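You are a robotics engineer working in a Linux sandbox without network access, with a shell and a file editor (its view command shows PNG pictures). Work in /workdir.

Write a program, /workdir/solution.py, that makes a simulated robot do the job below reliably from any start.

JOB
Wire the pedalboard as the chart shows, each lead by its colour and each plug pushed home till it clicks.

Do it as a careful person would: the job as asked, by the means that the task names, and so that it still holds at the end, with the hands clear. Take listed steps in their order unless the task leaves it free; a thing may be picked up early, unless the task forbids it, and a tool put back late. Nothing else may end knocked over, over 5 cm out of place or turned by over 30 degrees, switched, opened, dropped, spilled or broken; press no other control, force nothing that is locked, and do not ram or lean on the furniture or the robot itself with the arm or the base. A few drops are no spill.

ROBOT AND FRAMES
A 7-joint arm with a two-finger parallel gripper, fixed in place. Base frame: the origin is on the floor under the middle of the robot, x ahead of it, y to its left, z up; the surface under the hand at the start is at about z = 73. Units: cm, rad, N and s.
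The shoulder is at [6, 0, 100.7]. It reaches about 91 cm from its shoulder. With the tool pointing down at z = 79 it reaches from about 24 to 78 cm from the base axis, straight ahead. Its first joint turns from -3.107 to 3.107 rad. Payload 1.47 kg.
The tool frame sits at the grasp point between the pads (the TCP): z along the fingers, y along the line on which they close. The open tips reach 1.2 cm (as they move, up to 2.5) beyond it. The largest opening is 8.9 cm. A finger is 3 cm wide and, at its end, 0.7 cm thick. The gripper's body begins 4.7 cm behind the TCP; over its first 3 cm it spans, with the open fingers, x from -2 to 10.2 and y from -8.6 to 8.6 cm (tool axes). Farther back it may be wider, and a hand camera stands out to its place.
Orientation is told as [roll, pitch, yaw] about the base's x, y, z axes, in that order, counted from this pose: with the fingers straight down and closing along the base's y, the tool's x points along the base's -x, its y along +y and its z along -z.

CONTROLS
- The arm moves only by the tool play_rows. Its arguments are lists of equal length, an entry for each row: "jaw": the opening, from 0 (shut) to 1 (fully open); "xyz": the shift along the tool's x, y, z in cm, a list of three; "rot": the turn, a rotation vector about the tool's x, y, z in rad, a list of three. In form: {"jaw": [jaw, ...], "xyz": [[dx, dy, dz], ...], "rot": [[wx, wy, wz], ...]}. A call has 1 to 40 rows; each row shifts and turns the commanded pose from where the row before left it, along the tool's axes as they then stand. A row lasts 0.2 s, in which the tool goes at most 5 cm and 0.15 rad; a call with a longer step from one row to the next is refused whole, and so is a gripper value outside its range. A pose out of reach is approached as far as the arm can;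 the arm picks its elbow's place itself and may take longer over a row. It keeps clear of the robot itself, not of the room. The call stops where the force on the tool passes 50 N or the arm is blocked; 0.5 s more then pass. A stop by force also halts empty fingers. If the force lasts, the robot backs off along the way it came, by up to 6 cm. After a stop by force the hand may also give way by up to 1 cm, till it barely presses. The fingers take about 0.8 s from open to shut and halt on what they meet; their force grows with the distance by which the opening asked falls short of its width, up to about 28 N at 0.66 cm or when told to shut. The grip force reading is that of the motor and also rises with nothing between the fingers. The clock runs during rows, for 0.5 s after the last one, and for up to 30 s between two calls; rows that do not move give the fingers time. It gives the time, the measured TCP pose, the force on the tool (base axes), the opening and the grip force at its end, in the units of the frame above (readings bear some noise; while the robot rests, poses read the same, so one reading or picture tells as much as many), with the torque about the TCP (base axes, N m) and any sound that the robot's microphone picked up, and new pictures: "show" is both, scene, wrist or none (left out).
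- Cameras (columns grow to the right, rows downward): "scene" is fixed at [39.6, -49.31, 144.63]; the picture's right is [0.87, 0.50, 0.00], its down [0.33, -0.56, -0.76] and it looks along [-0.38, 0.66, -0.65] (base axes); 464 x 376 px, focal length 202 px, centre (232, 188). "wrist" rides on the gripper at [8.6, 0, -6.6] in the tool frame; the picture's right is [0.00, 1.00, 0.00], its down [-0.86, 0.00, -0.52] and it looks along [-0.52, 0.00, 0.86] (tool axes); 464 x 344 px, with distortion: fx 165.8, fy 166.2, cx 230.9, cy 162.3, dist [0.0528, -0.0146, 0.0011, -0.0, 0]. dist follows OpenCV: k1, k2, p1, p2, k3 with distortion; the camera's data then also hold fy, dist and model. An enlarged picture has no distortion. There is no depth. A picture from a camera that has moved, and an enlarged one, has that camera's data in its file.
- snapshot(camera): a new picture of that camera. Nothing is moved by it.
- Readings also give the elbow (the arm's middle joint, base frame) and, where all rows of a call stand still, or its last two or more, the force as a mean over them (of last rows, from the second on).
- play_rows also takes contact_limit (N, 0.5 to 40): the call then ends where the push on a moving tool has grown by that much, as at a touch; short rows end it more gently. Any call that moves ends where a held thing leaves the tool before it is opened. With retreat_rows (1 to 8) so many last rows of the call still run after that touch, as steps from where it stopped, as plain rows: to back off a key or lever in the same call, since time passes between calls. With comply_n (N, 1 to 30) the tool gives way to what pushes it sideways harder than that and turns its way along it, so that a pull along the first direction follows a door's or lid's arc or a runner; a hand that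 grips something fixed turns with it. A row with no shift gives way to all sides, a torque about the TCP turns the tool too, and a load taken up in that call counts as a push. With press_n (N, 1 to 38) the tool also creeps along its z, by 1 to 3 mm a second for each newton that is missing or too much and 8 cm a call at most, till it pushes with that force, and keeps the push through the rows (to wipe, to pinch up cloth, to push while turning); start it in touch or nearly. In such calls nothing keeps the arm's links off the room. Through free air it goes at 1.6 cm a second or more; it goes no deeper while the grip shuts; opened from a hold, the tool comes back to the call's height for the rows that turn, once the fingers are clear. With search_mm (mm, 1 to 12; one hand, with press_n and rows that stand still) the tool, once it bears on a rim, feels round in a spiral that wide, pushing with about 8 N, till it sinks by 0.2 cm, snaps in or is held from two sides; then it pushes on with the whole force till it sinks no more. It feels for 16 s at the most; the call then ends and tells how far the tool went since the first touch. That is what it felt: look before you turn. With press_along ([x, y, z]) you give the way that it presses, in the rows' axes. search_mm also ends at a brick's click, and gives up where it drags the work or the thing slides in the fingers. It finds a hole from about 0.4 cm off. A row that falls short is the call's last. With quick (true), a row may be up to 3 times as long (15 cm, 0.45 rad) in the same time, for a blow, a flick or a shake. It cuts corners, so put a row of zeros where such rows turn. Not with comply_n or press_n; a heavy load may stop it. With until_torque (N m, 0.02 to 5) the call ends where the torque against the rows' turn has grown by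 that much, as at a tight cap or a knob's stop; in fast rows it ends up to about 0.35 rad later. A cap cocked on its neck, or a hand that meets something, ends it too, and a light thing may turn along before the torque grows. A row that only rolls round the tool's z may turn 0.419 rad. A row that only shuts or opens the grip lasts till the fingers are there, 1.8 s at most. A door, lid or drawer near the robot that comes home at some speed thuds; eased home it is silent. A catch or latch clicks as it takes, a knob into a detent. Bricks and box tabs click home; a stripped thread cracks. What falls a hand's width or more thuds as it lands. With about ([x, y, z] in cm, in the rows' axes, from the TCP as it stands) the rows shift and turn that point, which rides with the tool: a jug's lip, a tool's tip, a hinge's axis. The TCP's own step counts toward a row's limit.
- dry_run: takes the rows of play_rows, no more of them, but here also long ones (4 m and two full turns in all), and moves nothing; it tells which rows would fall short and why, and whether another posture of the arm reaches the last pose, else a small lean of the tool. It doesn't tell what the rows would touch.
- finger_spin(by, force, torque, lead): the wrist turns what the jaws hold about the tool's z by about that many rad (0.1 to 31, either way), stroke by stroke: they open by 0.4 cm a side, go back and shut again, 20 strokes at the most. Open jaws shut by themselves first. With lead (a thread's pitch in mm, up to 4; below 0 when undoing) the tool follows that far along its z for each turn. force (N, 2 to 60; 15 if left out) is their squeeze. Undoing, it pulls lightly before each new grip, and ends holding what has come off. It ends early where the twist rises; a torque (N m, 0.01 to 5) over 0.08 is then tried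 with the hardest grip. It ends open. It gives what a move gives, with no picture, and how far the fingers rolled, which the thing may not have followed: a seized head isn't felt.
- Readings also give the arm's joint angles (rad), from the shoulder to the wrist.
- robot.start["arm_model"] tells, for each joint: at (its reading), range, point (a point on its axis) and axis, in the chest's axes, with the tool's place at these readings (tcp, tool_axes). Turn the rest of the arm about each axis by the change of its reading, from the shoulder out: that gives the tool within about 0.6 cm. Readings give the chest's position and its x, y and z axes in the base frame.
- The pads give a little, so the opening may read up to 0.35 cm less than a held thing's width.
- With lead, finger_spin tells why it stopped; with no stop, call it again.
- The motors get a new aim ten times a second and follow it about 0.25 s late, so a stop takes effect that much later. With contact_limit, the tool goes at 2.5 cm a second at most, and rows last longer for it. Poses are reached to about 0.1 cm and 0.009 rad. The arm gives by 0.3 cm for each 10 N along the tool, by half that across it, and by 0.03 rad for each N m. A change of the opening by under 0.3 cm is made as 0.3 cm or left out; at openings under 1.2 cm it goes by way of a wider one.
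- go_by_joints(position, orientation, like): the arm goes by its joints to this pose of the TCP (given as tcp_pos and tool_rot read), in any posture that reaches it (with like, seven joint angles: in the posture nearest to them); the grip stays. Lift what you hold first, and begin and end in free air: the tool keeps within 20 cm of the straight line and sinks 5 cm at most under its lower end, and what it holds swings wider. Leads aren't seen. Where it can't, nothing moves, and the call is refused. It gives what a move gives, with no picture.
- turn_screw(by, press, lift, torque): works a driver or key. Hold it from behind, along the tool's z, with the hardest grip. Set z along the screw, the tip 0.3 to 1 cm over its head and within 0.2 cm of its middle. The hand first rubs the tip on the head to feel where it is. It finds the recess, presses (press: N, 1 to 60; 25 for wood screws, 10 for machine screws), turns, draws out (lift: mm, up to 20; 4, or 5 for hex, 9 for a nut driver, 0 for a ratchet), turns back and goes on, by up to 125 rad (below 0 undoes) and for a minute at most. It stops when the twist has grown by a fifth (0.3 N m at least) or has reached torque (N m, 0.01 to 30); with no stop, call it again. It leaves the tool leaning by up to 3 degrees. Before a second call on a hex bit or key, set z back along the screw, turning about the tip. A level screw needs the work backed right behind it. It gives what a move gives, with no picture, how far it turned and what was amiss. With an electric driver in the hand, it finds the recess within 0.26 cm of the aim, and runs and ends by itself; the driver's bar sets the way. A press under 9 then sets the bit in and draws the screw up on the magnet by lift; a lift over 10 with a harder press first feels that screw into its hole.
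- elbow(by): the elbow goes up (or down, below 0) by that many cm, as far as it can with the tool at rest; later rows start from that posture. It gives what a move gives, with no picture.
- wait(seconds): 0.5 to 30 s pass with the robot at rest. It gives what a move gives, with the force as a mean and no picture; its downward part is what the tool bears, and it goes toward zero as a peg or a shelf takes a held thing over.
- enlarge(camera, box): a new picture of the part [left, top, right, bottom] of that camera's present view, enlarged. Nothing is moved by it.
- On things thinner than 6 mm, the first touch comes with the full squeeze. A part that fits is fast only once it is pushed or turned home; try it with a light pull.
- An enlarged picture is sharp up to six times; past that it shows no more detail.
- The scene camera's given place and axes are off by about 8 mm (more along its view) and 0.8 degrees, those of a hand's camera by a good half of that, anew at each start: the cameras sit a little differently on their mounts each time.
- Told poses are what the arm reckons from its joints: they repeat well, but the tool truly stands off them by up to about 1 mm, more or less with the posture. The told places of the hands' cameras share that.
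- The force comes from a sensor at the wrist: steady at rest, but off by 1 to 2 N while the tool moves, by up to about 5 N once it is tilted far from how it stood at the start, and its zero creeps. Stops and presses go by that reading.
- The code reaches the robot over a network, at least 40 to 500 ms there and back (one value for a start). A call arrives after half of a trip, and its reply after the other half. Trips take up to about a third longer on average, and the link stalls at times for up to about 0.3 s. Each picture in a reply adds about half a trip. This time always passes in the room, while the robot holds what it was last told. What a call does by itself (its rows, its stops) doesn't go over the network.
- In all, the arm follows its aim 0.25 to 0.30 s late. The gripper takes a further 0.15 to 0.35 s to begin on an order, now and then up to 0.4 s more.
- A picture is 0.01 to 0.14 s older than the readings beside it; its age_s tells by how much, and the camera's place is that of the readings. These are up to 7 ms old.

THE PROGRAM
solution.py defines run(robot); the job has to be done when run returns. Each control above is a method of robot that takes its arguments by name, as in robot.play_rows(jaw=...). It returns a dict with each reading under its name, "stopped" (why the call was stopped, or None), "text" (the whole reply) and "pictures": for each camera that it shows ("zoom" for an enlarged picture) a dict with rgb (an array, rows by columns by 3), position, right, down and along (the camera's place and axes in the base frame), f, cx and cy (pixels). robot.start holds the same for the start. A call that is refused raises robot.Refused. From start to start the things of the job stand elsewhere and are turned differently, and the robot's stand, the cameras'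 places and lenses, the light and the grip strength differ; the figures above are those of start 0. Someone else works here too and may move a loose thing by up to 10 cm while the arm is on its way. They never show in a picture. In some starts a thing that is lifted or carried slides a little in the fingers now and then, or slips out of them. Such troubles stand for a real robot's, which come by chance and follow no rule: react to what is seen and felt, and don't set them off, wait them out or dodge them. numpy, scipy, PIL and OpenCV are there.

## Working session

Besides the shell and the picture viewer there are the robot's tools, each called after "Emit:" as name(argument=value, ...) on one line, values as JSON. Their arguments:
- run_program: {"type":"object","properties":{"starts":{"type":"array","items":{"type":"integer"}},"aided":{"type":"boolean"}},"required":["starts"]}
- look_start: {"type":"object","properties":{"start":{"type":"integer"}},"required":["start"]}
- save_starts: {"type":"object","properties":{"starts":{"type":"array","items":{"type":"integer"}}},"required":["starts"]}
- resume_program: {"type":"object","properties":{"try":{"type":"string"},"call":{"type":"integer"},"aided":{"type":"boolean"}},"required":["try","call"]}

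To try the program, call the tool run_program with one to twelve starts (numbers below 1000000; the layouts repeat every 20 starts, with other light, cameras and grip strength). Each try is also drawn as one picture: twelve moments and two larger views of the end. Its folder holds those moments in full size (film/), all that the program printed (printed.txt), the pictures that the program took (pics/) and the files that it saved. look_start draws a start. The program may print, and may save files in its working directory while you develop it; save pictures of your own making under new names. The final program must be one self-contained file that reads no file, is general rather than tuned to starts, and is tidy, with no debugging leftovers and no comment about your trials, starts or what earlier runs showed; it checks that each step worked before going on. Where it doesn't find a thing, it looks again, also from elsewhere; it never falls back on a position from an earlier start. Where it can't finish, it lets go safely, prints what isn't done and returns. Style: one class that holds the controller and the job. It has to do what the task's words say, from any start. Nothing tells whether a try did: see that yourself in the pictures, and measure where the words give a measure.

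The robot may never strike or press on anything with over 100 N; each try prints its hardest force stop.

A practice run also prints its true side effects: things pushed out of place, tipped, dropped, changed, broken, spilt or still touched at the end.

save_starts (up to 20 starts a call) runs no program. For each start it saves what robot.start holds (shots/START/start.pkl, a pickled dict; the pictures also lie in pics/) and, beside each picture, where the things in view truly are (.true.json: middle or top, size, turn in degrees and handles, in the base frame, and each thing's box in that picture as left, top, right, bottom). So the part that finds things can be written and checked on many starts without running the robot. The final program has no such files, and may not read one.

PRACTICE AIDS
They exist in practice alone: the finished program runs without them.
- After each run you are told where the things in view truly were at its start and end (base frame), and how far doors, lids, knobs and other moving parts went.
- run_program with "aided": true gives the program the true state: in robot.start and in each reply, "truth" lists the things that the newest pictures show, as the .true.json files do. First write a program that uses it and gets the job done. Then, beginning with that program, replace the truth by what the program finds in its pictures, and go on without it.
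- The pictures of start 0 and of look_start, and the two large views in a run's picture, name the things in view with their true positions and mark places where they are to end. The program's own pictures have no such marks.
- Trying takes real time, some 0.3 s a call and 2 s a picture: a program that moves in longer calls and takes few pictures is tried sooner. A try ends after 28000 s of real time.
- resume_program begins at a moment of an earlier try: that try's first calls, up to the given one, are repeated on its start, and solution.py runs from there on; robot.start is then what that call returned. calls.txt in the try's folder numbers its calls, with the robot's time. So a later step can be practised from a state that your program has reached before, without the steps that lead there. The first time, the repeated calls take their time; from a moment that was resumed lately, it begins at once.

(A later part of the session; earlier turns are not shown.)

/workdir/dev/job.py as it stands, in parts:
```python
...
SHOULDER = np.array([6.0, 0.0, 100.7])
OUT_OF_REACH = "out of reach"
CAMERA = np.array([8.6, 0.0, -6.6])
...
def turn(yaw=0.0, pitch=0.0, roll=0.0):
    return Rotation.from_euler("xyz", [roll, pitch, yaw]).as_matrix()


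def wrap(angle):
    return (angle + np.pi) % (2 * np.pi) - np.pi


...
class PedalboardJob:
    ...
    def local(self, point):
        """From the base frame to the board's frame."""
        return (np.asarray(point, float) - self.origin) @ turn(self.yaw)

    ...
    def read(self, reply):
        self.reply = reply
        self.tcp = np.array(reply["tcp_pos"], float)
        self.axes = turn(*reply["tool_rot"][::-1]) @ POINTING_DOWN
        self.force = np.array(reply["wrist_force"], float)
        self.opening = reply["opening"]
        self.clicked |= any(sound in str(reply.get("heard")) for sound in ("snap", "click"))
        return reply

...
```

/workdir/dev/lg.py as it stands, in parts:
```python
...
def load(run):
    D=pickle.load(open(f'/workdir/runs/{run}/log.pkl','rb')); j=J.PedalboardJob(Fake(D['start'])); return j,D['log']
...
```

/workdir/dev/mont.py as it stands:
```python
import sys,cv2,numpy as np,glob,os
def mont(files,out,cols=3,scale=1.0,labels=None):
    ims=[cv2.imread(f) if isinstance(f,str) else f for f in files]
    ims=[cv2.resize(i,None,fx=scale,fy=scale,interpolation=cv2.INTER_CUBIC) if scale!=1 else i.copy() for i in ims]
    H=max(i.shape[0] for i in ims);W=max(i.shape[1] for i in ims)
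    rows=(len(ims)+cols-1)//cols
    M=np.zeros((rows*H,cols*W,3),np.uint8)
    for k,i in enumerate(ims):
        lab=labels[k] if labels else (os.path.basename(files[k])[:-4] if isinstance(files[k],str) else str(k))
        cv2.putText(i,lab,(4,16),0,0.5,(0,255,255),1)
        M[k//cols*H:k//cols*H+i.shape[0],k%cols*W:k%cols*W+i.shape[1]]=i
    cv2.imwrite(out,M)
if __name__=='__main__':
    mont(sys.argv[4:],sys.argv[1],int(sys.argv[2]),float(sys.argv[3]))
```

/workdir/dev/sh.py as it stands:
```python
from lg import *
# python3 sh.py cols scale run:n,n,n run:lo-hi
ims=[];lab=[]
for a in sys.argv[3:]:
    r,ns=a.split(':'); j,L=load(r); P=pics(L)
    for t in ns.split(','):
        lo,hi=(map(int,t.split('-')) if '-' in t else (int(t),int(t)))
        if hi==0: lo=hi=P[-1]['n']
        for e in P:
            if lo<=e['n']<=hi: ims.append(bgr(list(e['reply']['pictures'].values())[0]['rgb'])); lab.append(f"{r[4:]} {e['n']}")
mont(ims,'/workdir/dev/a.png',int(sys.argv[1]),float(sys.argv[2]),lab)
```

Emit:
run_program(starts=[0,1,4,7,8,10], aided=true)

```text
start 0: the program ran to its end; ended at 2464 s after 1276 calls; force stops 0; side effects: none; picture: runs/015_start0/film.png
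truly, at the start (base frame, cm): red patch lead middle [20.8, 53.2, 74.3]; red jack plug middle [27.6, 43.8, 74.7], turned 125.0 degrees; red jack plug middle [30.3, 46.4, 74.7], turned 134.0 degrees; blue patch lead middle [62.3, 12.0, 74.3]; blue jack plug middle [53.8, 17.7, 74.7], turned 134.0 degrees; blue jack plug middle [56.5, 20.4, 74.7], turned 153.0 degrees; yellow power lead middle [13.5, 49.1, 74.2]; yellow power plug middle [18.7, 41.3, 74.5], turned 143.0 degrees; yellow power plug middle [21.3, 44.0, 74.5], turned 139.0 degrees; white power lead middle [37.5, 25.3, 74.2]; white power plug middle [29.5, 30.6, 74.5], turned 132.0 degrees; white power plug middle [32.2, 33.3, 74.5], turned 132.0 degrees; purple power lead middle [57.8, 5.2, 74.2]
truly, at the end (base frame, cm): red patch lead middle [35.5, 33.7, 76.3]; red jack plug middle [48.2, 35.7, 78.8], turned 131.0 degrees; red jack plug middle [37.4, 46.4, 78.8], turned -38.0 degrees; blue patch lead middle [46.8, 24.7, 76.9]; blue jack plug middle [55.6, 28.1, 78.8], turned -43.0 degrees; blue jack plug middle [52.4, 31.4, 78.8], turned -45.0 degrees; yellow power lead middle [23.8, 40.0, 75.4]; yellow power plug middle [34.6, 47.9, 78.8], turned -50.0 degrees; white power lead middle [42.5, 21.0, 73.9]; white power plug middle [49.9, 33.0, 78.8], turned -99.0 degrees; purple power lead middle [45.3, 26.3, 77.2]; purple power plug middle [57.2, 25.7, 78.8], turned -6.0 degrees; purple power plug middle [44.5, 38.4, 78.8], turned -42.0 degrees; pedalboard middle [51.6, 42.4, 78.4], turned -45.0 degrees; grey job board middle [51.6, 42.4, 73.5], turned -45.0 degrees; wiring chart middle [63.2, 54.1, 87.3], turned -45.0 degrees
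Not done: the purple lead is not in socket 6 from the left. ['white lead: the plug slipped out of the finge', 'white lead: the plug is not where it was', 'white lead: the plug is not where it was', 'white lead: the plug is not where it was', 'white lead: the plug is not where it was', 'white lead: the plug is not where it was', 'white lead: the plug is not where it was', 'white lead: PRETENDED slide'] retries 0 rocks 0

start 1: the program ran to its end; ended at 3641 s after 2020 calls; force stops 0; side effects: none; picture: runs/015_start1/film.png
truly, at the start (base frame, cm): red patch lead middle [9.3, 65.1, 74.3]; red jack plug middle [16.1, 55.7, 74.7], turned 118.0 degrees; red jack plug middle [18.7, 58.3, 74.7], turned 134.0 degrees; blue patch lead middle [50.7, 23.8, 74.3]; blue jack plug middle [42.2, 29.5, 74.7], turned 127.0 degrees; blue jack plug middle [44.9, 32.2, 74.7], turned 169.0 degrees; yellow power lead middle [2.0, 61.1, 74.2]; yellow power plug middle [7.1, 53.3, 74.5], turned 140.0 degrees; yellow power plug middle [9.8, 55.9, 74.5], turned 141.0 degrees; white power lead middle [25.9, 37.2, 74.2]; white power plug middle [17.9, 42.5, 74.5], turned 129.0 degrees; white power plug middle [20.6, 45.2, 74.5], turned 134.0 degrees; purple power lead middle [46.1, 17.0, 74.2]; purple power plug middle [37.0, 23.4, 74.5], turned 135.0 degrees; purple power plug middle [39.7, 26.1, 74.5], turned 135.0 degrees
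truly, at the end (base frame, cm): red patch lead middle [18.8, 41.9, 76.9]; red jack plug middle [22.3, 54.0, 78.8], turned 134.0 degrees; red jack plug middle [30.0, 43.2, 74.8], turned -92.0 degrees; blue patch lead middle [34.1, 28.9, 75.6]; blue jack plug middle [44.8, 28.5, 74.7], turned -66.0 degrees; blue jack plug middle [32.5, 37.5, 74.9], turned 5.0 degrees; yellow power lead middle [16.9, 42.7, 76.3]; yellow power plug middle [25.3, 50.5, 78.8], turned 138.0 degrees; yellow power plug middle [24.3, 36.4, 74.6], turned 77.0 degrees; white power lead middle [28.8, 39.3, 75.2]; white power plug middle [26.8, 44.4, 74.9], turned 59.0 degrees; white power plug middle [34.5, 36.4, 74.8], turned 13.0 degrees; purple power lead middle [31.6, 29.0, 75.4]; purple power plug middle [43.1, 34.2, 78.8], turned -115.0 degrees; purple power plug middle [23.5, 38.5, 74.8], turned 39.0 degrees; pedalboard middle [36.6, 50.6, 78.4], turned -42.0 degrees
Not done: the blue lead is not in socket 9 from the left. ['red lead: the plug slipped out of the fingers', 'blue lead: PRETENDED slide', 'purple lead: the plug slipped out of the fing', 'yellow lead: the plug slipped out of the fing', 'yellow lead: there is no room to grip the plu', 'yellow lead: there is no room to grip the plu', 'yellow lead: the plug is not where it was', 'yellow lead: the fingers did not close on the'] retries 0 rocks 0

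start 4: the program ran to its end; ended at 1299 s after 607 calls; force stops 0; side effects: none; picture: runs/015_start4/film.png
truly, at the start (base frame, cm): red patch lead middle [47.4, 38.8, 74.3]; red jack plug middle [45.5, 27.3, 74.7], turned 80.0 degrees; red jack plug middle [49.3, 27.3, 74.7], turned 89.0 degrees; blue patch lead middle [47.5, -19.7, 74.3]; blue jack plug middle [45.5, -9.7, 74.7], turned 89.0 degrees; blue jack plug middle [49.4, -9.7, 74.7], turned 107.0 degrees; yellow power lead middle [39.3, 41.0, 74.2]; yellow power plug middle [37.5, 31.9, 74.5], turned 98.0 degrees; yellow power plug middle [41.3, 31.9, 74.5], turned 94.0 degrees; white power lead middle [39.4, 7.2, 74.2]; white power plug middle [37.5, 16.6, 74.5], turned 87.0 degrees; white power plug middle [41.3, 16.6, 74.5], turned 87.0 degrees; purple power lead middle [39.5, -21.3, 74.2]; purple power plug middle [37.6, -10.4, 74.5], turned 85.0 degrees; purple power plug middle [41.4, -10.4, 74.5], turned 94.0 degrees
truly, at the end (base frame, cm): red patch lead middle [45.5, 13.8, 77.4]; red jack plug middle [54.4, 22.1, 78.8], turned -72.0 degrees; red jack plug middle [54.5, 7.0, 78.8], turned 89.0 degrees; blue patch lead middle [45.6, -0.2, 76.8]; blue jack plug middle [54.5, -3.6, 78.8], turned -123.0 degrees; blue jack plug middle [54.5, 1.0, 78.8], turned -90.0 degrees; yellow power lead middle [45.6, 21.1, 77.4]; yellow power plug middle [53.8, 25.2, 78.8], turned -72.0 degrees; yellow power plug middle [53.8, 17.6, 78.8], turned -90.0 degrees; white power lead middle [46.6, 6.1, 78.0]; white power plug middle [53.6, 14.5, 78.7], turned -121.0 degrees; white power plug middle [53.9, 4.0, 78.8], turned 92.0 degrees; purple power lead middle [46.1,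 2.6, 77.2]; purple power plug middle [53.9, -6.6, 78.8], turned -101.0 degrees; purple power plug middle [53.8, 11.6, 78.8], turned -89.0 degrees; pedalboard middle [61.6, 9.3, 78.4], turned -90.0 degrees
Done: all plugs have clicked home. ['white lead: the plug slipped out of the finge', 'white lead: there is no room to grip the plug', 'white lead: the plug is not where it was', 'white lead: the plug is not where it was', 'white lead: there is no room to grip the plug', 'white lead: the plug did not find its socket', 'white lead: the plug is not where it was', 'white lead: the plug is not where it was'] retries 2 rocks 4

start 7: the program ran to its end; ended at 1690 s after 797 calls; force stops 1, the hardest at 52 N; side effects: none; picture: runs/015_start7/film.png
truly, at the start (base frame, cm): red patch lead middle [16.4, 72.2, 74.3]; red jack plug middle [23.1, 62.7, 74.7], turned 118.0 degrees; red jack plug middle [25.8, 65.4, 74.7], turned 134.0 degrees; blue patch lead middle [57.7, 30.9, 74.3]; blue jack plug middle [49.3, 36.6, 74.7], turned 127.0 degrees; blue jack plug middle [52.0, 39.2, 74.7], turned 169.0 degrees; yellow power lead middle [9.0, 68.1, 74.2]; yellow power plug middle [14.2, 60.3, 74.5], turned 140.0 degrees; yellow power plug middle [16.9, 63.0, 74.5], turned 141.0 degrees; white power lead middle [33.0, 44.3, 74.2]; purple power lead middle [53.2, 24.1, 74.2]; purple power plug middle [44.1, 30.5, 74.5], turned 135.0 degrees; purple power plug middle [46.8, 33.1, 74.5], turned 135.0 degrees
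truly, at the end (base frame, cm): red patch lead middle [32.5, 53.5, 77.1]; red jack plug middle [33.1, 65.5, 78.8], turned 123.0 degrees; red jack plug middle [43.9, 54.8, 78.8], turned 135.0 degrees; blue patch lead middle [42.9, 42.8, 76.9]; blue jack plug middle [51.3, 47.3, 78.8], turned 153.0 degrees; blue jack plug middle [48.1, 50.6, 78.8], turned 140.0 degrees; yellow power lead middle [27.6, 58.6, 77.2]; yellow power plug middle [30.6, 67.2, 78.8], turned 28.0 degrees; yellow power plug middle [35.9, 61.8, 78.8], turned -45.0 degrees; white power lead middle [38.8, 52.3, 78.3]; white power plug middle [38.0, 59.7, 78.8], turned -80.0 degrees; white power plug middle [45.4, 52.2, 78.8], turned 16.0 degrees; purple power lead middle [40.6, 45.4, 78.1]; purple power plug middle [53.0, 44.8, 78.8], turned -44.0 degrees; purple power plug middle [40.2, 57.6, 78.8], turned -44.0 degrees; pedalboard middle [47.3, 61.4, 78.4], turned -45.0 degrees
Done: all plugs have clicked home. ['red lead: PRETENDED slide', 'red lead: the plug slipped out of the fingers', 'red lead: the plug did not find its socket', 'red lead: the plug was held up on its way', 'blue lead: the plug slipped out of the finger', 'blue lead: the plug slipped out of the finger', 'blue lead: there is no room to grip the plug', 'blue lead: there is no room to grip the plug'] retries 1 rocks 6

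start 8: the program ran to its end; ended at 1040 s after 529 calls; force stops 0; side effects: none; picture: runs/015_start8/film.png
truly, at the start (base frame, cm): red patch lead middle [47.6, 39.5, 74.3]; red jack plug middle [45.7, 28.0, 74.7], turned 73.0 degrees; red jack plug middle [49.5, 28.0, 74.7], turned 89.0 degrees; blue patch lead middle [47.6, -19.0, 74.3]; blue jack plug middle [45.7, -9.0, 74.7], turned 82.0 degrees; blue jack plug middle [49.5, -9.0, 74.7], turned 124.0 degrees; yellow power lead middle [39.6, 41.8, 74.2]; yellow power plug middle [37.7, 32.6, 74.5], turned 95.0 degrees; yellow power plug middle [41.5, 32.6, 74.5], turned 96.0 degrees; white power lead middle [39.6, 8.0, 74.2]; white power plug middle [37.7, 17.4, 74.5], turned 84.0 degrees; white power plug middle [41.5, 17.4, 74.5], turned 89.0 degrees; purple power lead middle [39.6, -20.5, 74.2]; purple power plug middle [37.7, -9.6, 74.5], turned 90.0 degrees; purple power plug middle [41.5, -9.6, 74.5], turned 90.0 degrees; pedalboard middle [61.6, 10.0, 78.4], turned -90.0 degrees
truly, at the end (base frame, cm): red patch lead middle [45.4, 15.0, 77.1]; red jack plug middle [54.6, 22.9, 78.8], turned -27.0 degrees; red jack plug middle [54.6, 7.7, 78.8], turned -90.0 degrees; blue patch lead middle [45.5, 0.6, 77.3]; blue jack plug middle [54.6, -2.9, 78.8], turned -110.0 degrees; blue jack plug middle [54.6, 1.7, 78.8], turned -90.0 degrees; yellow power lead middle [46.3, 20.8, 78.2]; yellow power plug middle [53.9, 25.9, 78.8], turned 80.0 degrees; yellow power plug middle [53.9, 18.3, 78.8], turned 91.0 degrees; white power lead middle [45.9, 10.0, 77.0]; white power plug middle [54.0, 4.7, 78.8], turned -91.0 degrees; white power plug middle [53.9, 15.3, 78.8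], turned -138.0 degrees; purple power lead middle [45.6, 3.3, 77.3]; purple power plug middle [54.0, -5.9, 78.8], turned -129.0 degrees; purple power plug middle [54.0, 12.3, 78.8], turned -90.0 degrees; pedalboard middle [61.7, 10.0, 78.4], turned -90.0 degrees
Done: all plugs have clicked home. ['white lead: the plug slipped out of the finge', 'white lead: there is no room to grip the plug', 'white lead: there is no room to grip the plug', 'white lead: there is no room to grip the plug', 'white lead: there is no room to grip the plug', 'white lead: there is no room to grip the plug', 'white lead: there is no room to grip the plug', 'white lead: the plug slipped out of the finge'] retries 0 rocks 1

start 10: the program ran to its end; ended at 882 s after 475 calls; force stops 0; side effects: none; picture: runs/015_start10/film.png
truly, at the start (base frame, cm): red patch lead middle [12.8, 54.5, 74.3]; red jack plug middle [19.6, 45.0, 74.7], turned 118.0 degrees; red jack plug middle [22.3, 47.7, 74.7], turned 134.0 degrees; blue patch lead middle [54.2, 13.2, 74.3]; blue jack plug middle [45.8, 18.9, 74.7], turned 127.0 degrees; blue jack plug middle [48.4, 21.6, 74.7], turned 169.0 degrees; yellow power lead middle [5.5, 50.4, 74.2]; yellow power plug middle [10.7, 42.7, 74.5], turned 140.0 degrees; yellow power plug middle [13.3, 45.3, 74.5], turned 141.0 degrees; white power lead middle [29.4, 26.6, 74.2]; white power plug middle [21.4, 31.9, 74.5], turned 129.0 degrees; white power plug middle [24.1, 34.6, 74.5], turned 134.0 degrees; purple power lead middle [49.6, 6.4, 74.2]
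truly, at the end (base frame, cm): red patch lead middle [27.4, 34.7, 77.0]; red jack plug middle [40.3, 37.0, 78.8], turned 131.0 degrees; red jack plug middle [29.5, 47.7, 78.8], turned 83.0 degrees; blue patch lead middle [38.8, 25.7, 77.4]; blue jack plug middle [47.8, 29.5, 78.8], turned -50.0 degrees; blue jack plug middle [44.5, 32.7, 78.8], turned -45.0 degrees; yellow power lead middle [24.0, 40.7, 77.6]; yellow power plug middle [27.0, 49.4, 78.8], turned 31.0 degrees; yellow power plug middle [32.3, 44.0, 78.8], turned -45.0 degrees; white power lead middle [35.1, 33.6, 77.3]; white power plug middle [34.4, 41.9, 78.8], turned -89.0 degrees; white power plug middle [42.0, 34.4, 78.8], turned -40.0 degrees; purple power lead middle [37.0, 27.5, 77.4]; purple power plug middle [49.5, 27.0, 78.8], turned 150.0 degrees; purple power plug middle [36.6, 39.8, 78.8], turned -44.0 degrees; pedalboard middle [43.7, 43.6, 78.4], turned -45.0 degrees
Done: all plugs have clicked home. ['white lead: PRETENDED slide', 'red lead: the plug slipped out of the fingers', 'red lead: there is no room to grip the plug', 'red lead: there is no room to grip the plug', 'red lead: there is no room to grip the plug', 'blue lead: the plug slipped out of the finger', 'blue lead: the plug slipped out of the finger', 'blue lead: the plug is not where it was'] retries 1 rocks 4
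```

```bash
cd /workdir/runs; for s in 0 1; do echo == $s; grep -vE "  ring|  slide|  carry|survey" 015_start$s/dev.txt | awk '/DROP/{p=1} p' | cut -c1-150 | head -75; done
```

```text
== 0
[76 t=146]   DROP white 1 [-6.4  -5.28  5.41] 0.0
white lead: the plug slipped out of the fingers
white lead: the plug is not where it was
white lead: the plug is not where it was
   [103] t=231.5 ['travel', 'put_camera', 'look_down'] heard=None stopped=
white lead: the plug is not where it was
[112 t=243]   cord near [-8.33 -5.17 -4.25] namespace(position=array([-8.03, -2.37, -2.12]), heading=np.float64(-1.3089969389957472))
   [123] t=270.2 ['go', 'travel', 'put_camera'] heard=pop stopped=
white lead: the plug is not where it was
white lead: the plug is not where it was
   [144] t=342.9 ['travel', 'put_camera', 'look_down'] heard=None stopped=
white lead: the plug is not where it was
[153 t=353]   cord near [-13.83  -0.82  -4.25] namespace(position=array([-17.  ,   1.28,  -2.25]), heading=np.float64(0.7853981633974483))
[168 t=382] fit white [-14.49   6.35] h0.61 s0.86 | dz0.29 p0.10 s0.96 err [ 0.05 -0.03 -0.14] -5
[171 t=387]   take roll 0.0 gap 5.55 open 1.12 [-0.15 -0.06  0.05] j7 2.634 q [0.8 0.2 0.1]
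white lead: PRETENDED slide
[178 t=402]   put back
[194 t=432] fit white [-14.99   5.84] h0.58 s0.77 | dz0.25 p0.13 s0.96 err [ 0.05 -0.06 -0.14] -9
[197 t=438]   take roll 0.0 gap 6.06 open 1.08 [-0.18 -0.07  0.02] j7 2.665 q [0.7 0.2 0.1]
[212 t=461]   push 7 True 0.0 1.17 [ 0.4   0.04 -0.16] [-12.16   0.47   1.8 ] max 17.2
[222 t=485] fit red [-9.28 19.05] h-1.58 s0.93 | dz0.07 p-0.04 s0.95 err [-0.04 -0.13 -0.02] 0
[225 t=491]   take roll 0.0 gap 1.14 open 1.36 [0.01 0.04 0.03] j7 -1.114 q [0.9 0.4 0.2]
[230 t=500]   DROP red 0 [-6.96 12.96  4.99] 0.0
red lead: the plug slipped out of the fingers
[240 t=518] fit red [-6.48 17.21] h0.13 s0.89 | dz0.15 p0.01 s0.93 err [ 0.03 -0.14 -0.02] 0
[243 t=524]   take roll 0.0 gap 1.73 open 1.36 [ 0.08 -0.02  0.13] j7 -2.787 q [0.7 0.5 0.4]
[261 t=548]   push 2 True 0.0 0.29 [0.   0.03 0.01] [-7.99  0.1   1.8 ] max 13.3
[271 t=569] fit red [-4.45 11.9 ] h0.36 s0.84 | dz0.21 p0.02 s0.91 err [-0.   -0.04 -0.02] 0
[273 t=572]   take roll -0.06 gap 0.18 open 2.17 [0.02 0.27 4.06] j7 3.0 q [ 1.1  0.4 -0.1]
red lead: something is in the way of the fingers
[282 t=586] fit red [-4.12 12.03] h0.46 s0.79 | dz0.33 p0.00 s0.90 err [-0.   -0.08 -0.02] 0
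[285 t=590]   take roll -0.12 gap 0.13 open 2.17 [-0.14  0.43  3.53] j7 3.004 q [ 1.1  0.4 -0.1]
red lead: something is in the way of the fingers
[294 t=604] fit red [-4.04 12.07] h0.49 s0.84 | dz0.19 p-0.00 s0.90 err [ 0.06 -0.01 -0.02] 0
[297 t=608]   take roll -0.12 gap 0.05 open 2.17 [-0.21  0.35  3.36] j7 2.981 q [ 1.1  0.4 -0.1]
red lead: something is in the way of the fingers
[309 t=619]   cord near [-7.57 10.19 -4.13] namespace(position=array([-8.4 ,  9.79, -2.25]), heading=np.float64(0.2617993877991494))
[325 t=656] fit red [-8.38  5.62] h-0.32 s0.91 | dz0.16 p-0.02 s0.94 err [-0.01 -0.06 -0.02] 0
[328 t=662]   take roll 0.0 gap 1.53 open 1.4 [-0.03 -0.02  0.05] j7 -2.667 q [0.7 0.3 0.2]
[347 t=688]   push 6 True 0.0 0.54 [0.09 0.02 0.  ] [-11.24   0.53   5.3 ] max 16.7
[357 t=709] fit blue [ -9.34 -20.1 ] h1.57 s0.92 | dz0.03 p-0.03 s0.93 err [ 0.05 -0.09 -0.02] 0
[360 t=715]   take roll 0.0 gap 1.21 open 1.36 [0.05 0.02 0.03] j7 1.094 q [ 0.3  0.5 -0. ]
[377 t=739]   push 9 True 0.0 0.36 [-0.03 -0.02 -0.02] [-7.84  2.64  3.  ] max 13.9
[386 t=753] fit blue [ -5.48 -19.36] h-0.43 s0.84 | dz0.17 p-0.02 s0.90 err [ 0.08 -0.03 -0.02] 0
[389 t=759]   take roll 0.0 gap 0.96 open 1.4 [-0.05 -0.02  0.11] j7 2.953 q [ 0.7  0.6 -0.4]
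[408 t=787]   push 8 True 0.0 0.48 [-0.    0.08  0.  ] [-8.55  1.23  2.5 ] max 15.6
[417 t=801] fit purple [-17.28 -19.68] h1.57 s0.96 | dz0.13 p-0.04 s0.99 err [-0.03 -0.03  0.06] 0
[420 t=807]   take roll 0.0 gap 1.43 open 1.05 [-0.07  0.04  0.26] j7 0.883 q [ 0.6  0.3 -0.4]
[434 t=829]   push 10 True 0.0 0.57 [-0.02  0.02  0.04] [-12.29   3.3    4.7 ] max 17.9
[443 t=840] fit purple [-10.66 -20.11] h-0.25 s0.90 | dz0.14 p-0.02 s0.94 err [ 0.05 -0.08 -0.04] 0
[445 t=844]   take roll 0.0 gap 2.82 open 1.95 [-0.    0.01  0.42] j7 2.677 q [ 0.8  0.4 -0.5]
purple lead: something is in the way of the fingers
[454 t=855] fit purple [-10.66 -20.09] h-0.25 s0.92 | dz0.12 p-0.03 s0.95 err [ 0.06 -0.07 -0.04] 0
[456 t=860]   take roll 0.0 gap 2.83 open 1.95 [-0.06  0.03  0.51] j7 2.669 q [ 0.8  0.5 -0.5]
purple lead: something is in the way of the fingers
[465 t=870] fit purple [-10.7  -20.09] h-0.23 s0.96 | dz0.06 p-0.03 s0.97 err [ 0.02 -0.06 -0.04] 0
[467 t=875]   take roll 0.0 gap 2.97 open 1.95 [-0.04 -0.01  0.47] j7 2.642 q [ 0.8  0.5 -0.5]
purple lead: something is in the way of the fingers
[479 t=886]   cord near [-14.59 -19.16  -4.25] namespace(position=array([-15.2 , -18.56,  -2.25]), heading=np.float64(-0.5235987755982988))
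[493 t=912] fit purple [-10.68 -20.06] h-0.24 s0.96 | dz0.09 p-0.04 s0.97 err [ 0.03 -0.03 -0.04] 0
[496 t=918]   take roll 0.0 gap 2.88 open 1.15 [0.05 0.   0.08] j7 2.819 q [ 0.5  0.4 -0.2]
[510 t=944]   push 5 True 0.0 0.41 [0.03 0.06 0.03] [-8.27  1.09  3.3 ] max 15.2
[520 t=962] fit yellow [-17.33  22.68] h-1.56 s0.89 | dz0.03 p-0.03 s0.90 err [ 0.01 -0.04  0.06] 0
[523 t=967]   take roll 0.0 gap 1.37 open 1.08 [0.06 0.01 0.08] j7 -1.073 q [1.3 0.3 0. ]
[528 t=980]   DROP yellow 0 [-5.11 15.95  5.22] 0.0
yellow lead: the plug slipped out of the fingers
[539 t=999] fit yellow [-12.27  20.79] h0.93 s0.90 | dz0.24 p-0.04 s0.93 err [ 0.02 -0.09 -0.04] 0
[542 t=1005]   take roll 0.0 gap 3.30 open 1.12 [-0.01  0.04  0.01] j7 2.672 q [1.  0.3 0.1]
[555 t=1024]   push 1 True 0.0 0.40 [0.07 0.06 0.01] [-7.99  0.52  3.5 ] max 14.4
yellow lead: there is no room to grip the plug
yellow lead: there is no room to grip the plug
yellow lead: there is no room to grip the plug
[577 t=1050]   cord near [-7.31 13.24 -4.25] namespace(position=array([-8.3 , 12.94, -2.25]), heading=np.float64(0.2617993877991494))
[594 t=1084] fit yellow [-3.72 13.77] h0.27 s0.56 | dz0.16 p-0.09 s0.61 err [-0.01 -0.18 -0.04] 0
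[594 t=1084]   take roll 0.22 gap -0.14 open 2.05 [ 0.11 -1.06  6.83] j7 -2.923 q [-0.   0.6  1.1]
== 1
[103 t=211]   DROP red 0 [-9.25 19.74  3.13] -1.57
red lead: the plug slipped out of the fingers
[113 t=233] fit red [-9.66 18.77] h-1.51 s0.94 | dz0.15 p-0.01 s0.97 err [-0.13  0.08  0.06] 0
[116 t=239]   take roll 0.0 gap 1.10 open 1.35 [0.   0.01 0.12] j7 -1.094 q [ 1.6  0.6 -0.2]
[134 t=266]   push 2 True 0.0 0.59 [0.11 0.01 0.02] [-9.48 -2.12  3.5 ] max 15.2
[143 t=281] fit red [-5.15 18.55] h0.31 s0.89 | dz0.16 p-0.02 s0.94 err [-0.04  0.09  0.06] 0
[146 t=288]   take roll 0.0 gap 0.95 open 1.45 [-0.11 -0.01  0.31] j7 -2.813 q [1.3 0.7 0.1]
[166 t=324]   push 6 True 0.0 0.61 [ 0.19  0.04 -0.04] [-9.4  -1.48  2.9 ] max 15.4
[176 t=345] fit blue [ -9.32 -20.11] h1.58 s0.92 | dz0.11 p-0.02 s0.95 err [-0.05  0.01  0.06] 0
[179 t=352]   take roll 0.0 gap 1.17 open 1.35 [0.   0.01 0.06] j7 1.361 q [ 0.8  0.3 -0.1]
blue lead: PRETENDED slide
[186 t=365]   put back
[223 t=432] fit blue [ -9.38 -24.31] h1.35 s0.88 | dz0.30 p-0.00 s0.96 err [-0.08  0.1   0.06] 0
[226 t=438]   take roll 0.0 gap 0.03 open 1.35 [-0.13  0.03  0.06] j7 1.372 q [ 1.   0.4 -0.4]
[244 t=466]   push 9 True 0.0 0.68 [ 0.23 -0.02 -0.03] [-9.19 -1.27  2.6 ] max 14.3
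[254 t=485] fit blue [ -8.82 -16.55] h-1.40 s0.86 | dz0.10 p0.00 s0.93 err [-0.06 -0.07  0.06] 0
[257 t=492]   take roll 0.0 gap 0.84 open 1.45 [-0.01 -0.04  0.08] j7 -1.822 q [ 0.8  0.3 -0.1]
[275 t=519]   push 8 True 0.0 0.64 [ 0.28  0.02 -0.05] [-10.11  -0.49   1.4 ] max 15.3
[285 t=538] fit purple [-17.27 -19.78] h1.57 s0.96 | dz0.13 p-0.03 s0.98 err [-0.04 -0.03  0.14] 0
[288 t=544]   take roll 0.0 gap 1.61 open 1.06 [0.02 0.01 0.09] j7 1.44 q [0.5 0.1 0.1]
[291 t=547]   DROP purple 0 [-17.26 -20.54   0.64] 1.57
purple lead: the plug slipped out of the fingers
[301 t=564] fit purple [-17.33 -19.79] h1.60 s0.96 | dz0.10 p-0.04 s0.98 err [-0.04  0.03  0.14] 0
[304 t=571]   take roll 0.0 gap 1.64 open 1.06 [0.06 0.   0.1 ] j7 1.412 q [0.5 0.1 0.1]
[317 t=593]   push 10 True 0.0 0.39 [ 0.11 -0.03  0.02] [-9.48 -0.28  4.2 ] max 15.9
[327 t=614] fit purple [-10.47 -20.56] h-0.27 s0.95 | dz0.07 p-0.04 s0.97 err [0.02 0.02 0.04] 0
[330 t=620]   take roll 0.0 gap 2.31 open 1.12 [ 0.   -0.    0.03] j7 -2.944 q [0.5 0.3 0.2]
[345 t=649]   push 5 True 0.0 0.67 [ 0.12 -0.01 -0.03] [-11.88  -1.84   5.2 ] max 15.1
[354 t=663] fit yellow [-17.37  22.68] h-1.57 s0.94 | dz0.04 p-0.01 s0.95 err [-0.09 -0.    0.14] 0
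[357 t=670]   take roll 0.0 gap 1.41 open 1.06 [-0.03 -0.01  0.07] j7 -0.627 q [1.3 0.5 0.3]
[371 t=694]   push 1 True 0.0 0.54 [0.07 0.02 0.05] [-10.61  -3.39   4.9 ] max 16.7
[381 t=712] fit yellow [-12.47  21.22] h1.11 s0.90 | dz0.20 p-0.04 s0.94 err [-0.07  0.02  0.04] 0
[384 t=718]   take roll 0.0 gap 3.11 open 1.12 [0.02 0.03 0.13] j7 2.723 q [1.4 0.6 0. ]
[390 t=732]   DROP yellow 1 [-5.78  7.98  5.24] 0.0
yellow lead: the plug slipped out of the fingers
[401 t=756] fit yellow [-3.71  9.26] h-0.74 s0.35 | dz1.33 p0.77 s0.87 err [-0.12  0.01  0.22] -47
[401 t=756]   take roll 0.22 gap -2.16 open 1.88 [-1.56 -0.6   5.92] j7 -1.972 q [0.9 0.3 0.2]
yellow lead: there is no room to grip the plug
[407 t=765] fit yellow [-3.61  9.11] h-0.67 s0.31 | dz1.29 p0.76 s0.88 err [-0.13  0.01  0.18] -47
[407 t=765]   take roll 0.22 gap -2.12 open 1.88 [-1.34 -0.82  5.88] j7 -2.065 q [0.9 0.3 0.2]
yellow lead: there is no room to grip the plug
[413 t=774] fit yellow [-10.05  14.99] h-0.17 s0.16 | dz3.77 p-0.35 s0.31 err [-5.43  5.15  2.74] -47
yellow lead: the plug is not where it was
[422 t=784]   cord near [-13.92  15.51  -4.25] namespace(position=array([-13.8 ,  14.01,   0.28]), heading=np.float64(0.0))
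   [434] t=806.2 ['go', 'travel', 'put_camera'] heard=pop stopped=
[440 t=819] fit yellow [-11.67  15.15] h0.96 s0.90 | dz0.14 p-0.02 s0.94 err [-0.1   0.03  0.04] 0
[443 t=825]   take roll 0.0 gap 1.53 open 1.12 [-0.04 -0.02  0.01] j7 2.77 q [1.4 0.5 0. ]
[458 t=847]   push 3 True 0.0 0.60 [ 0.17 -0.02 -0.01] [-10.68  -2.61   4.3 ] max 16.6
[475 t=876] seats 1:0.0/-0.4 3:0.64/-0.0 2:0.78/-0.0 4:0.89/-0.0 5:0.68/-0.0 6:0.8/-0.1 7:0.97/-0.1 10:0.91/-0.1 9:0.47/-0.1 8:0.8/-0.1 1:0.0/-0.4 1:0
[487 t=896] fit yellow [-8.93  7.72] h0.30 s0.28 | dz3.05 p-0.16 s0.80 err [-0.06 -0.03  0.1 ] 11
[490 t=904]   take roll 0.0 gap 3.66 open 0.23 [ 0.01 -0.01  0.07] j7 -2.913 q [0.8 0.3 0.4]
yellow lead: the fingers did not close on the plug
[500 t=917] fit yellow [-3.88  5.62] h0.18 s0.79 | dz0.35 p0.10 s0.90 err [ 0.1   0.03 -0.06] -10
[500 t=917]   take roll -0.06 gap -0.11 open 2.05 [-0.08  0.24  7.01] j7 -2.876 q [1.  0.4 0.2]
yellow lead: there is no room to grip the plug
[506 t=927] fit yellow [-3.9   5.62] h0.18 s0.83 | dz0.29 p0.11 s0.92 err [ 0.08  0.03 -0.06] -10
[506 t=927]   take roll -0.06 gap -0.11 open 2.05 [-0.05  0.31  7.  ] j7 -2.81 q [0.9 0.4 0.3]
yellow lead: there is no room to grip the plug
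[515 t=937]   cord near [-7.84  4.9  -4.25] namespace(position=array([-7.8 ,  5.3 , -1.72]), heading=np.float64(0.0))
[530 t=965] fit yellow [-14.75   2.44] h-0.56 s0.55 | dz0.72 p0.45 s0.95 err [-0.09  0.12  0.23] -29
[533 t=972]   take roll 0.0 gap 3.26 open 1.12 [ 0.05 -0.15  0.04] j7 -2.45 q [0.8 0.4 0.2]
yellow lead: the plug was held up on its way
[540 t=988]   put back
[566 t=1032] fit yellow [-17.19  -0.15] h-0.86 s0.90 | dz0.24 p-0.03 s0.94 err [-0.08 -0.01  0.14] 0
[569 t=1039]   take roll 0.0 gap 5.47 open 1.09 [-0.02 -0.02  0.03] j7 -1.815 q [0.8 0.2 0.3]
yellow lead: the plug was held up on its way
[574 t=1053]   put back
[591 t=1086] fit yellow [-17.01  -0.26] h-0.91 s0.93 | dz0.01 p-0.05 s0.93 err [-0.05  0.01  0.14] 0
[594 t=1092]   take roll 0.0 gap 5.26 open 1.12 [ 0.04 -0.01  0.1 ] j7 -1.758 q [0.8 0.2 0.3]
yellow lead: the plug was held up on its way
[602 t=1111]   put back
[619 t=1144] fit yellow [-16.94  -0.46] h-0.92 s0.92 | dz0.09 p-0.00 s0.94 err [-0.05  0.03  0.14] 0
[622 t=1151]   take roll 0.0 gap 5.25 open 1.12 [-0.04 -0.1   0.04] j7 -1.733 q [0.7 0.2 0.4]
yellow lead: the plug was held up on its way
[630 t=1170]   put back
```

```bash
cd /workdir/dev; cat > calls.py <<'EOF'
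from lg import *
np.set_printoptions(precision=2,suppress=True,linewidth=200)
for a in sys.argv[1:]:
    run,rs=a.split(':'); j,L=load(run)
    for t in rs.split(','):
        lo,hi=map(int,t.split('-'))
        for e in L[lo-1:hi]:
            r=e['reply']; j.origin,j.yaw=e['origin'],e['yaw']
            if 'tcp_pos' in r:
                print(e['n'],'/'.join([s for s in e['stack'] if s not in('go','follow')][:2]),j.local(r['tcp_pos']),f"h{J.wrap(r['tool_rot'][2]-j.yaw):.2f}",np.array(r['wrist_force'])@J.turn(j.yaw),r['opening'],r.get('heard') or '',(r['stopped'] or '')[:70].replace('the force on the tool','F'),'REACH' if 'out of reach' in r['text'] else '')
        print()
EOF
python3 calls.py 015_start0:113-124,272-274,444-446 015_start1:423-435; python3 sh.py 5 0.75 015_start0:80-127,271-271,443-443 015_start1:401-401,416-436
```

```text
113 travel/hover [ 1.29 -4.6  14.09] h0.06 [ 0.    0.57 -0.3 ] 1.61   
114 wind_wrist/travel [-8.08 -2.28 14.06] h-1.31 [ 0.35  0.35 -0.3 ] 1.61   
115 travel/hover [-8.04 -2.38  4.96] h-1.31 [ 0.5   0.49 -0.2 ] 1.61   
116 feel_way/draw_out [-8.01 -2.41 -2.11] h-1.31 [-0.14  0.42 -0.1 ] 1.61   
117 open_to/draw_out [-8.01 -2.41 -2.11] h-1.31 [-0.14  0.42 -0.1 ] 0.25   
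118 feel_way/draw_out [-8.04 -2.27 -1.08] h-1.31 [ 0.64  0.35 -0.1 ] 0.25   
119 feel_way/draw_out [-13.53   1.98  -1.07] h-1.31 [3.47 0.2  0.3 ] 0.25   
120 release/draw_out [-13.51   2.12  -1.06] h-1.31 [2.34 0.49 0.1 ] 0.25   
121 open_to/release [-13.42   2.07  -1.02] h-1.31 [4.25 0.69 0.5 ] 1.92   
122 release/draw_out [-13.31   2.32   4.91] h-1.32 [ 9.69  1.31 -4.1 ] 1.92   
123 travel/put_camera [-13.64   2.29  13.98] h-1.31 [ 0.64 -0.07 -0.4 ] 2.05 pop  
124 wind_wrist/travel [-6.82 -8.91 14.07] h-0.67 [0.21 0.21 0.3 ] 2.05   

272 take/take [-5.17 12.03  2.87] h0.36 [ 0.28  0.56 -0.2 ] 2.17   
273 feel_way/take [-5.08 12.05  1.96] h0.36 [-1.34  0.5   3.1 ] 2.17  stopped in row 6: F changed by as much as was aske 
274 release/let_go [-5.1  12.01  2.  ] h0.36 [-0.99  0.71  2.5 ] 2.17   

444 take/take [-11.46 -19.96   3.15] h-0.25 [ 0.21  0.49 -0.1 ] 1.95   
445 feel_way/take [-11.39 -19.92  -1.78] h-0.25 [0.21 0.21 0.  ] 1.95   
446 release/let_go [-11.48 -19.89  -1.4 ] h-0.25 [ 0.07 -0.07 -0.3 ] 1.95   

423 travel/hover [-3.43 15.51 14.  ] h0.00 [-0.07  0.21  0.  ] 1.58   
424 travel/hover [-13.74  13.98   7.3 ] h0.00 [-0.07  0.49  0.2 ] 1.58   
425 feel_way/draw_out [-13.8   14.02   0.24] h0.00 [-0.07  0.35  0.3 ] 1.58   
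426 open_to/draw_out [-13.81  14.03   0.25] h0.00 [0.   0.28 0.3 ] 0.23   
427 feel_way/draw_out [-13.77  14.03   1.28] h0.00 [-0.42  0.14  0.  ] 0.23   
428 feel_way/draw_out [-14.02  13.9    1.34] h-0.00 [ 1.77  0.49 -0.1 ] 0.23  stopped in row 4: F changed by as much as was aske 
429 feel_way/draw_out [-14.18  13.76   1.36] h-0.00 [2.47 0.64 0.1 ] 0.23  stopped in row 3: F changed by as much as was aske 
430 feel_way/draw_out [-14.28  13.74   1.34] h-0.00 [3.68 0.99 0.1 ] 0.23  stopped in row 3: F changed by as much as was aske 
431 release/draw_out [-14.25  13.77   1.31] h-0.00 [2.69 0.99 0.2 ] 0.23   
432 open_to/release [-14.38  13.81   1.24] h-0.00 [0.42 0.14 0.1 ] 2.05   
433 release/draw_out [-14.49  13.84   7.21] h0.00 [ 2.62  0.49 -1.2 ] 2.05   
434 travel/put_camera [-14.51  13.84  13.95] h0.00 [0.   0.28 0.5 ] 2.05 pop  
435 travel/put_camera [-6.85 19.8  10.16] h0.00 [-0.07  0.49  0.4 ] 2.05   
```

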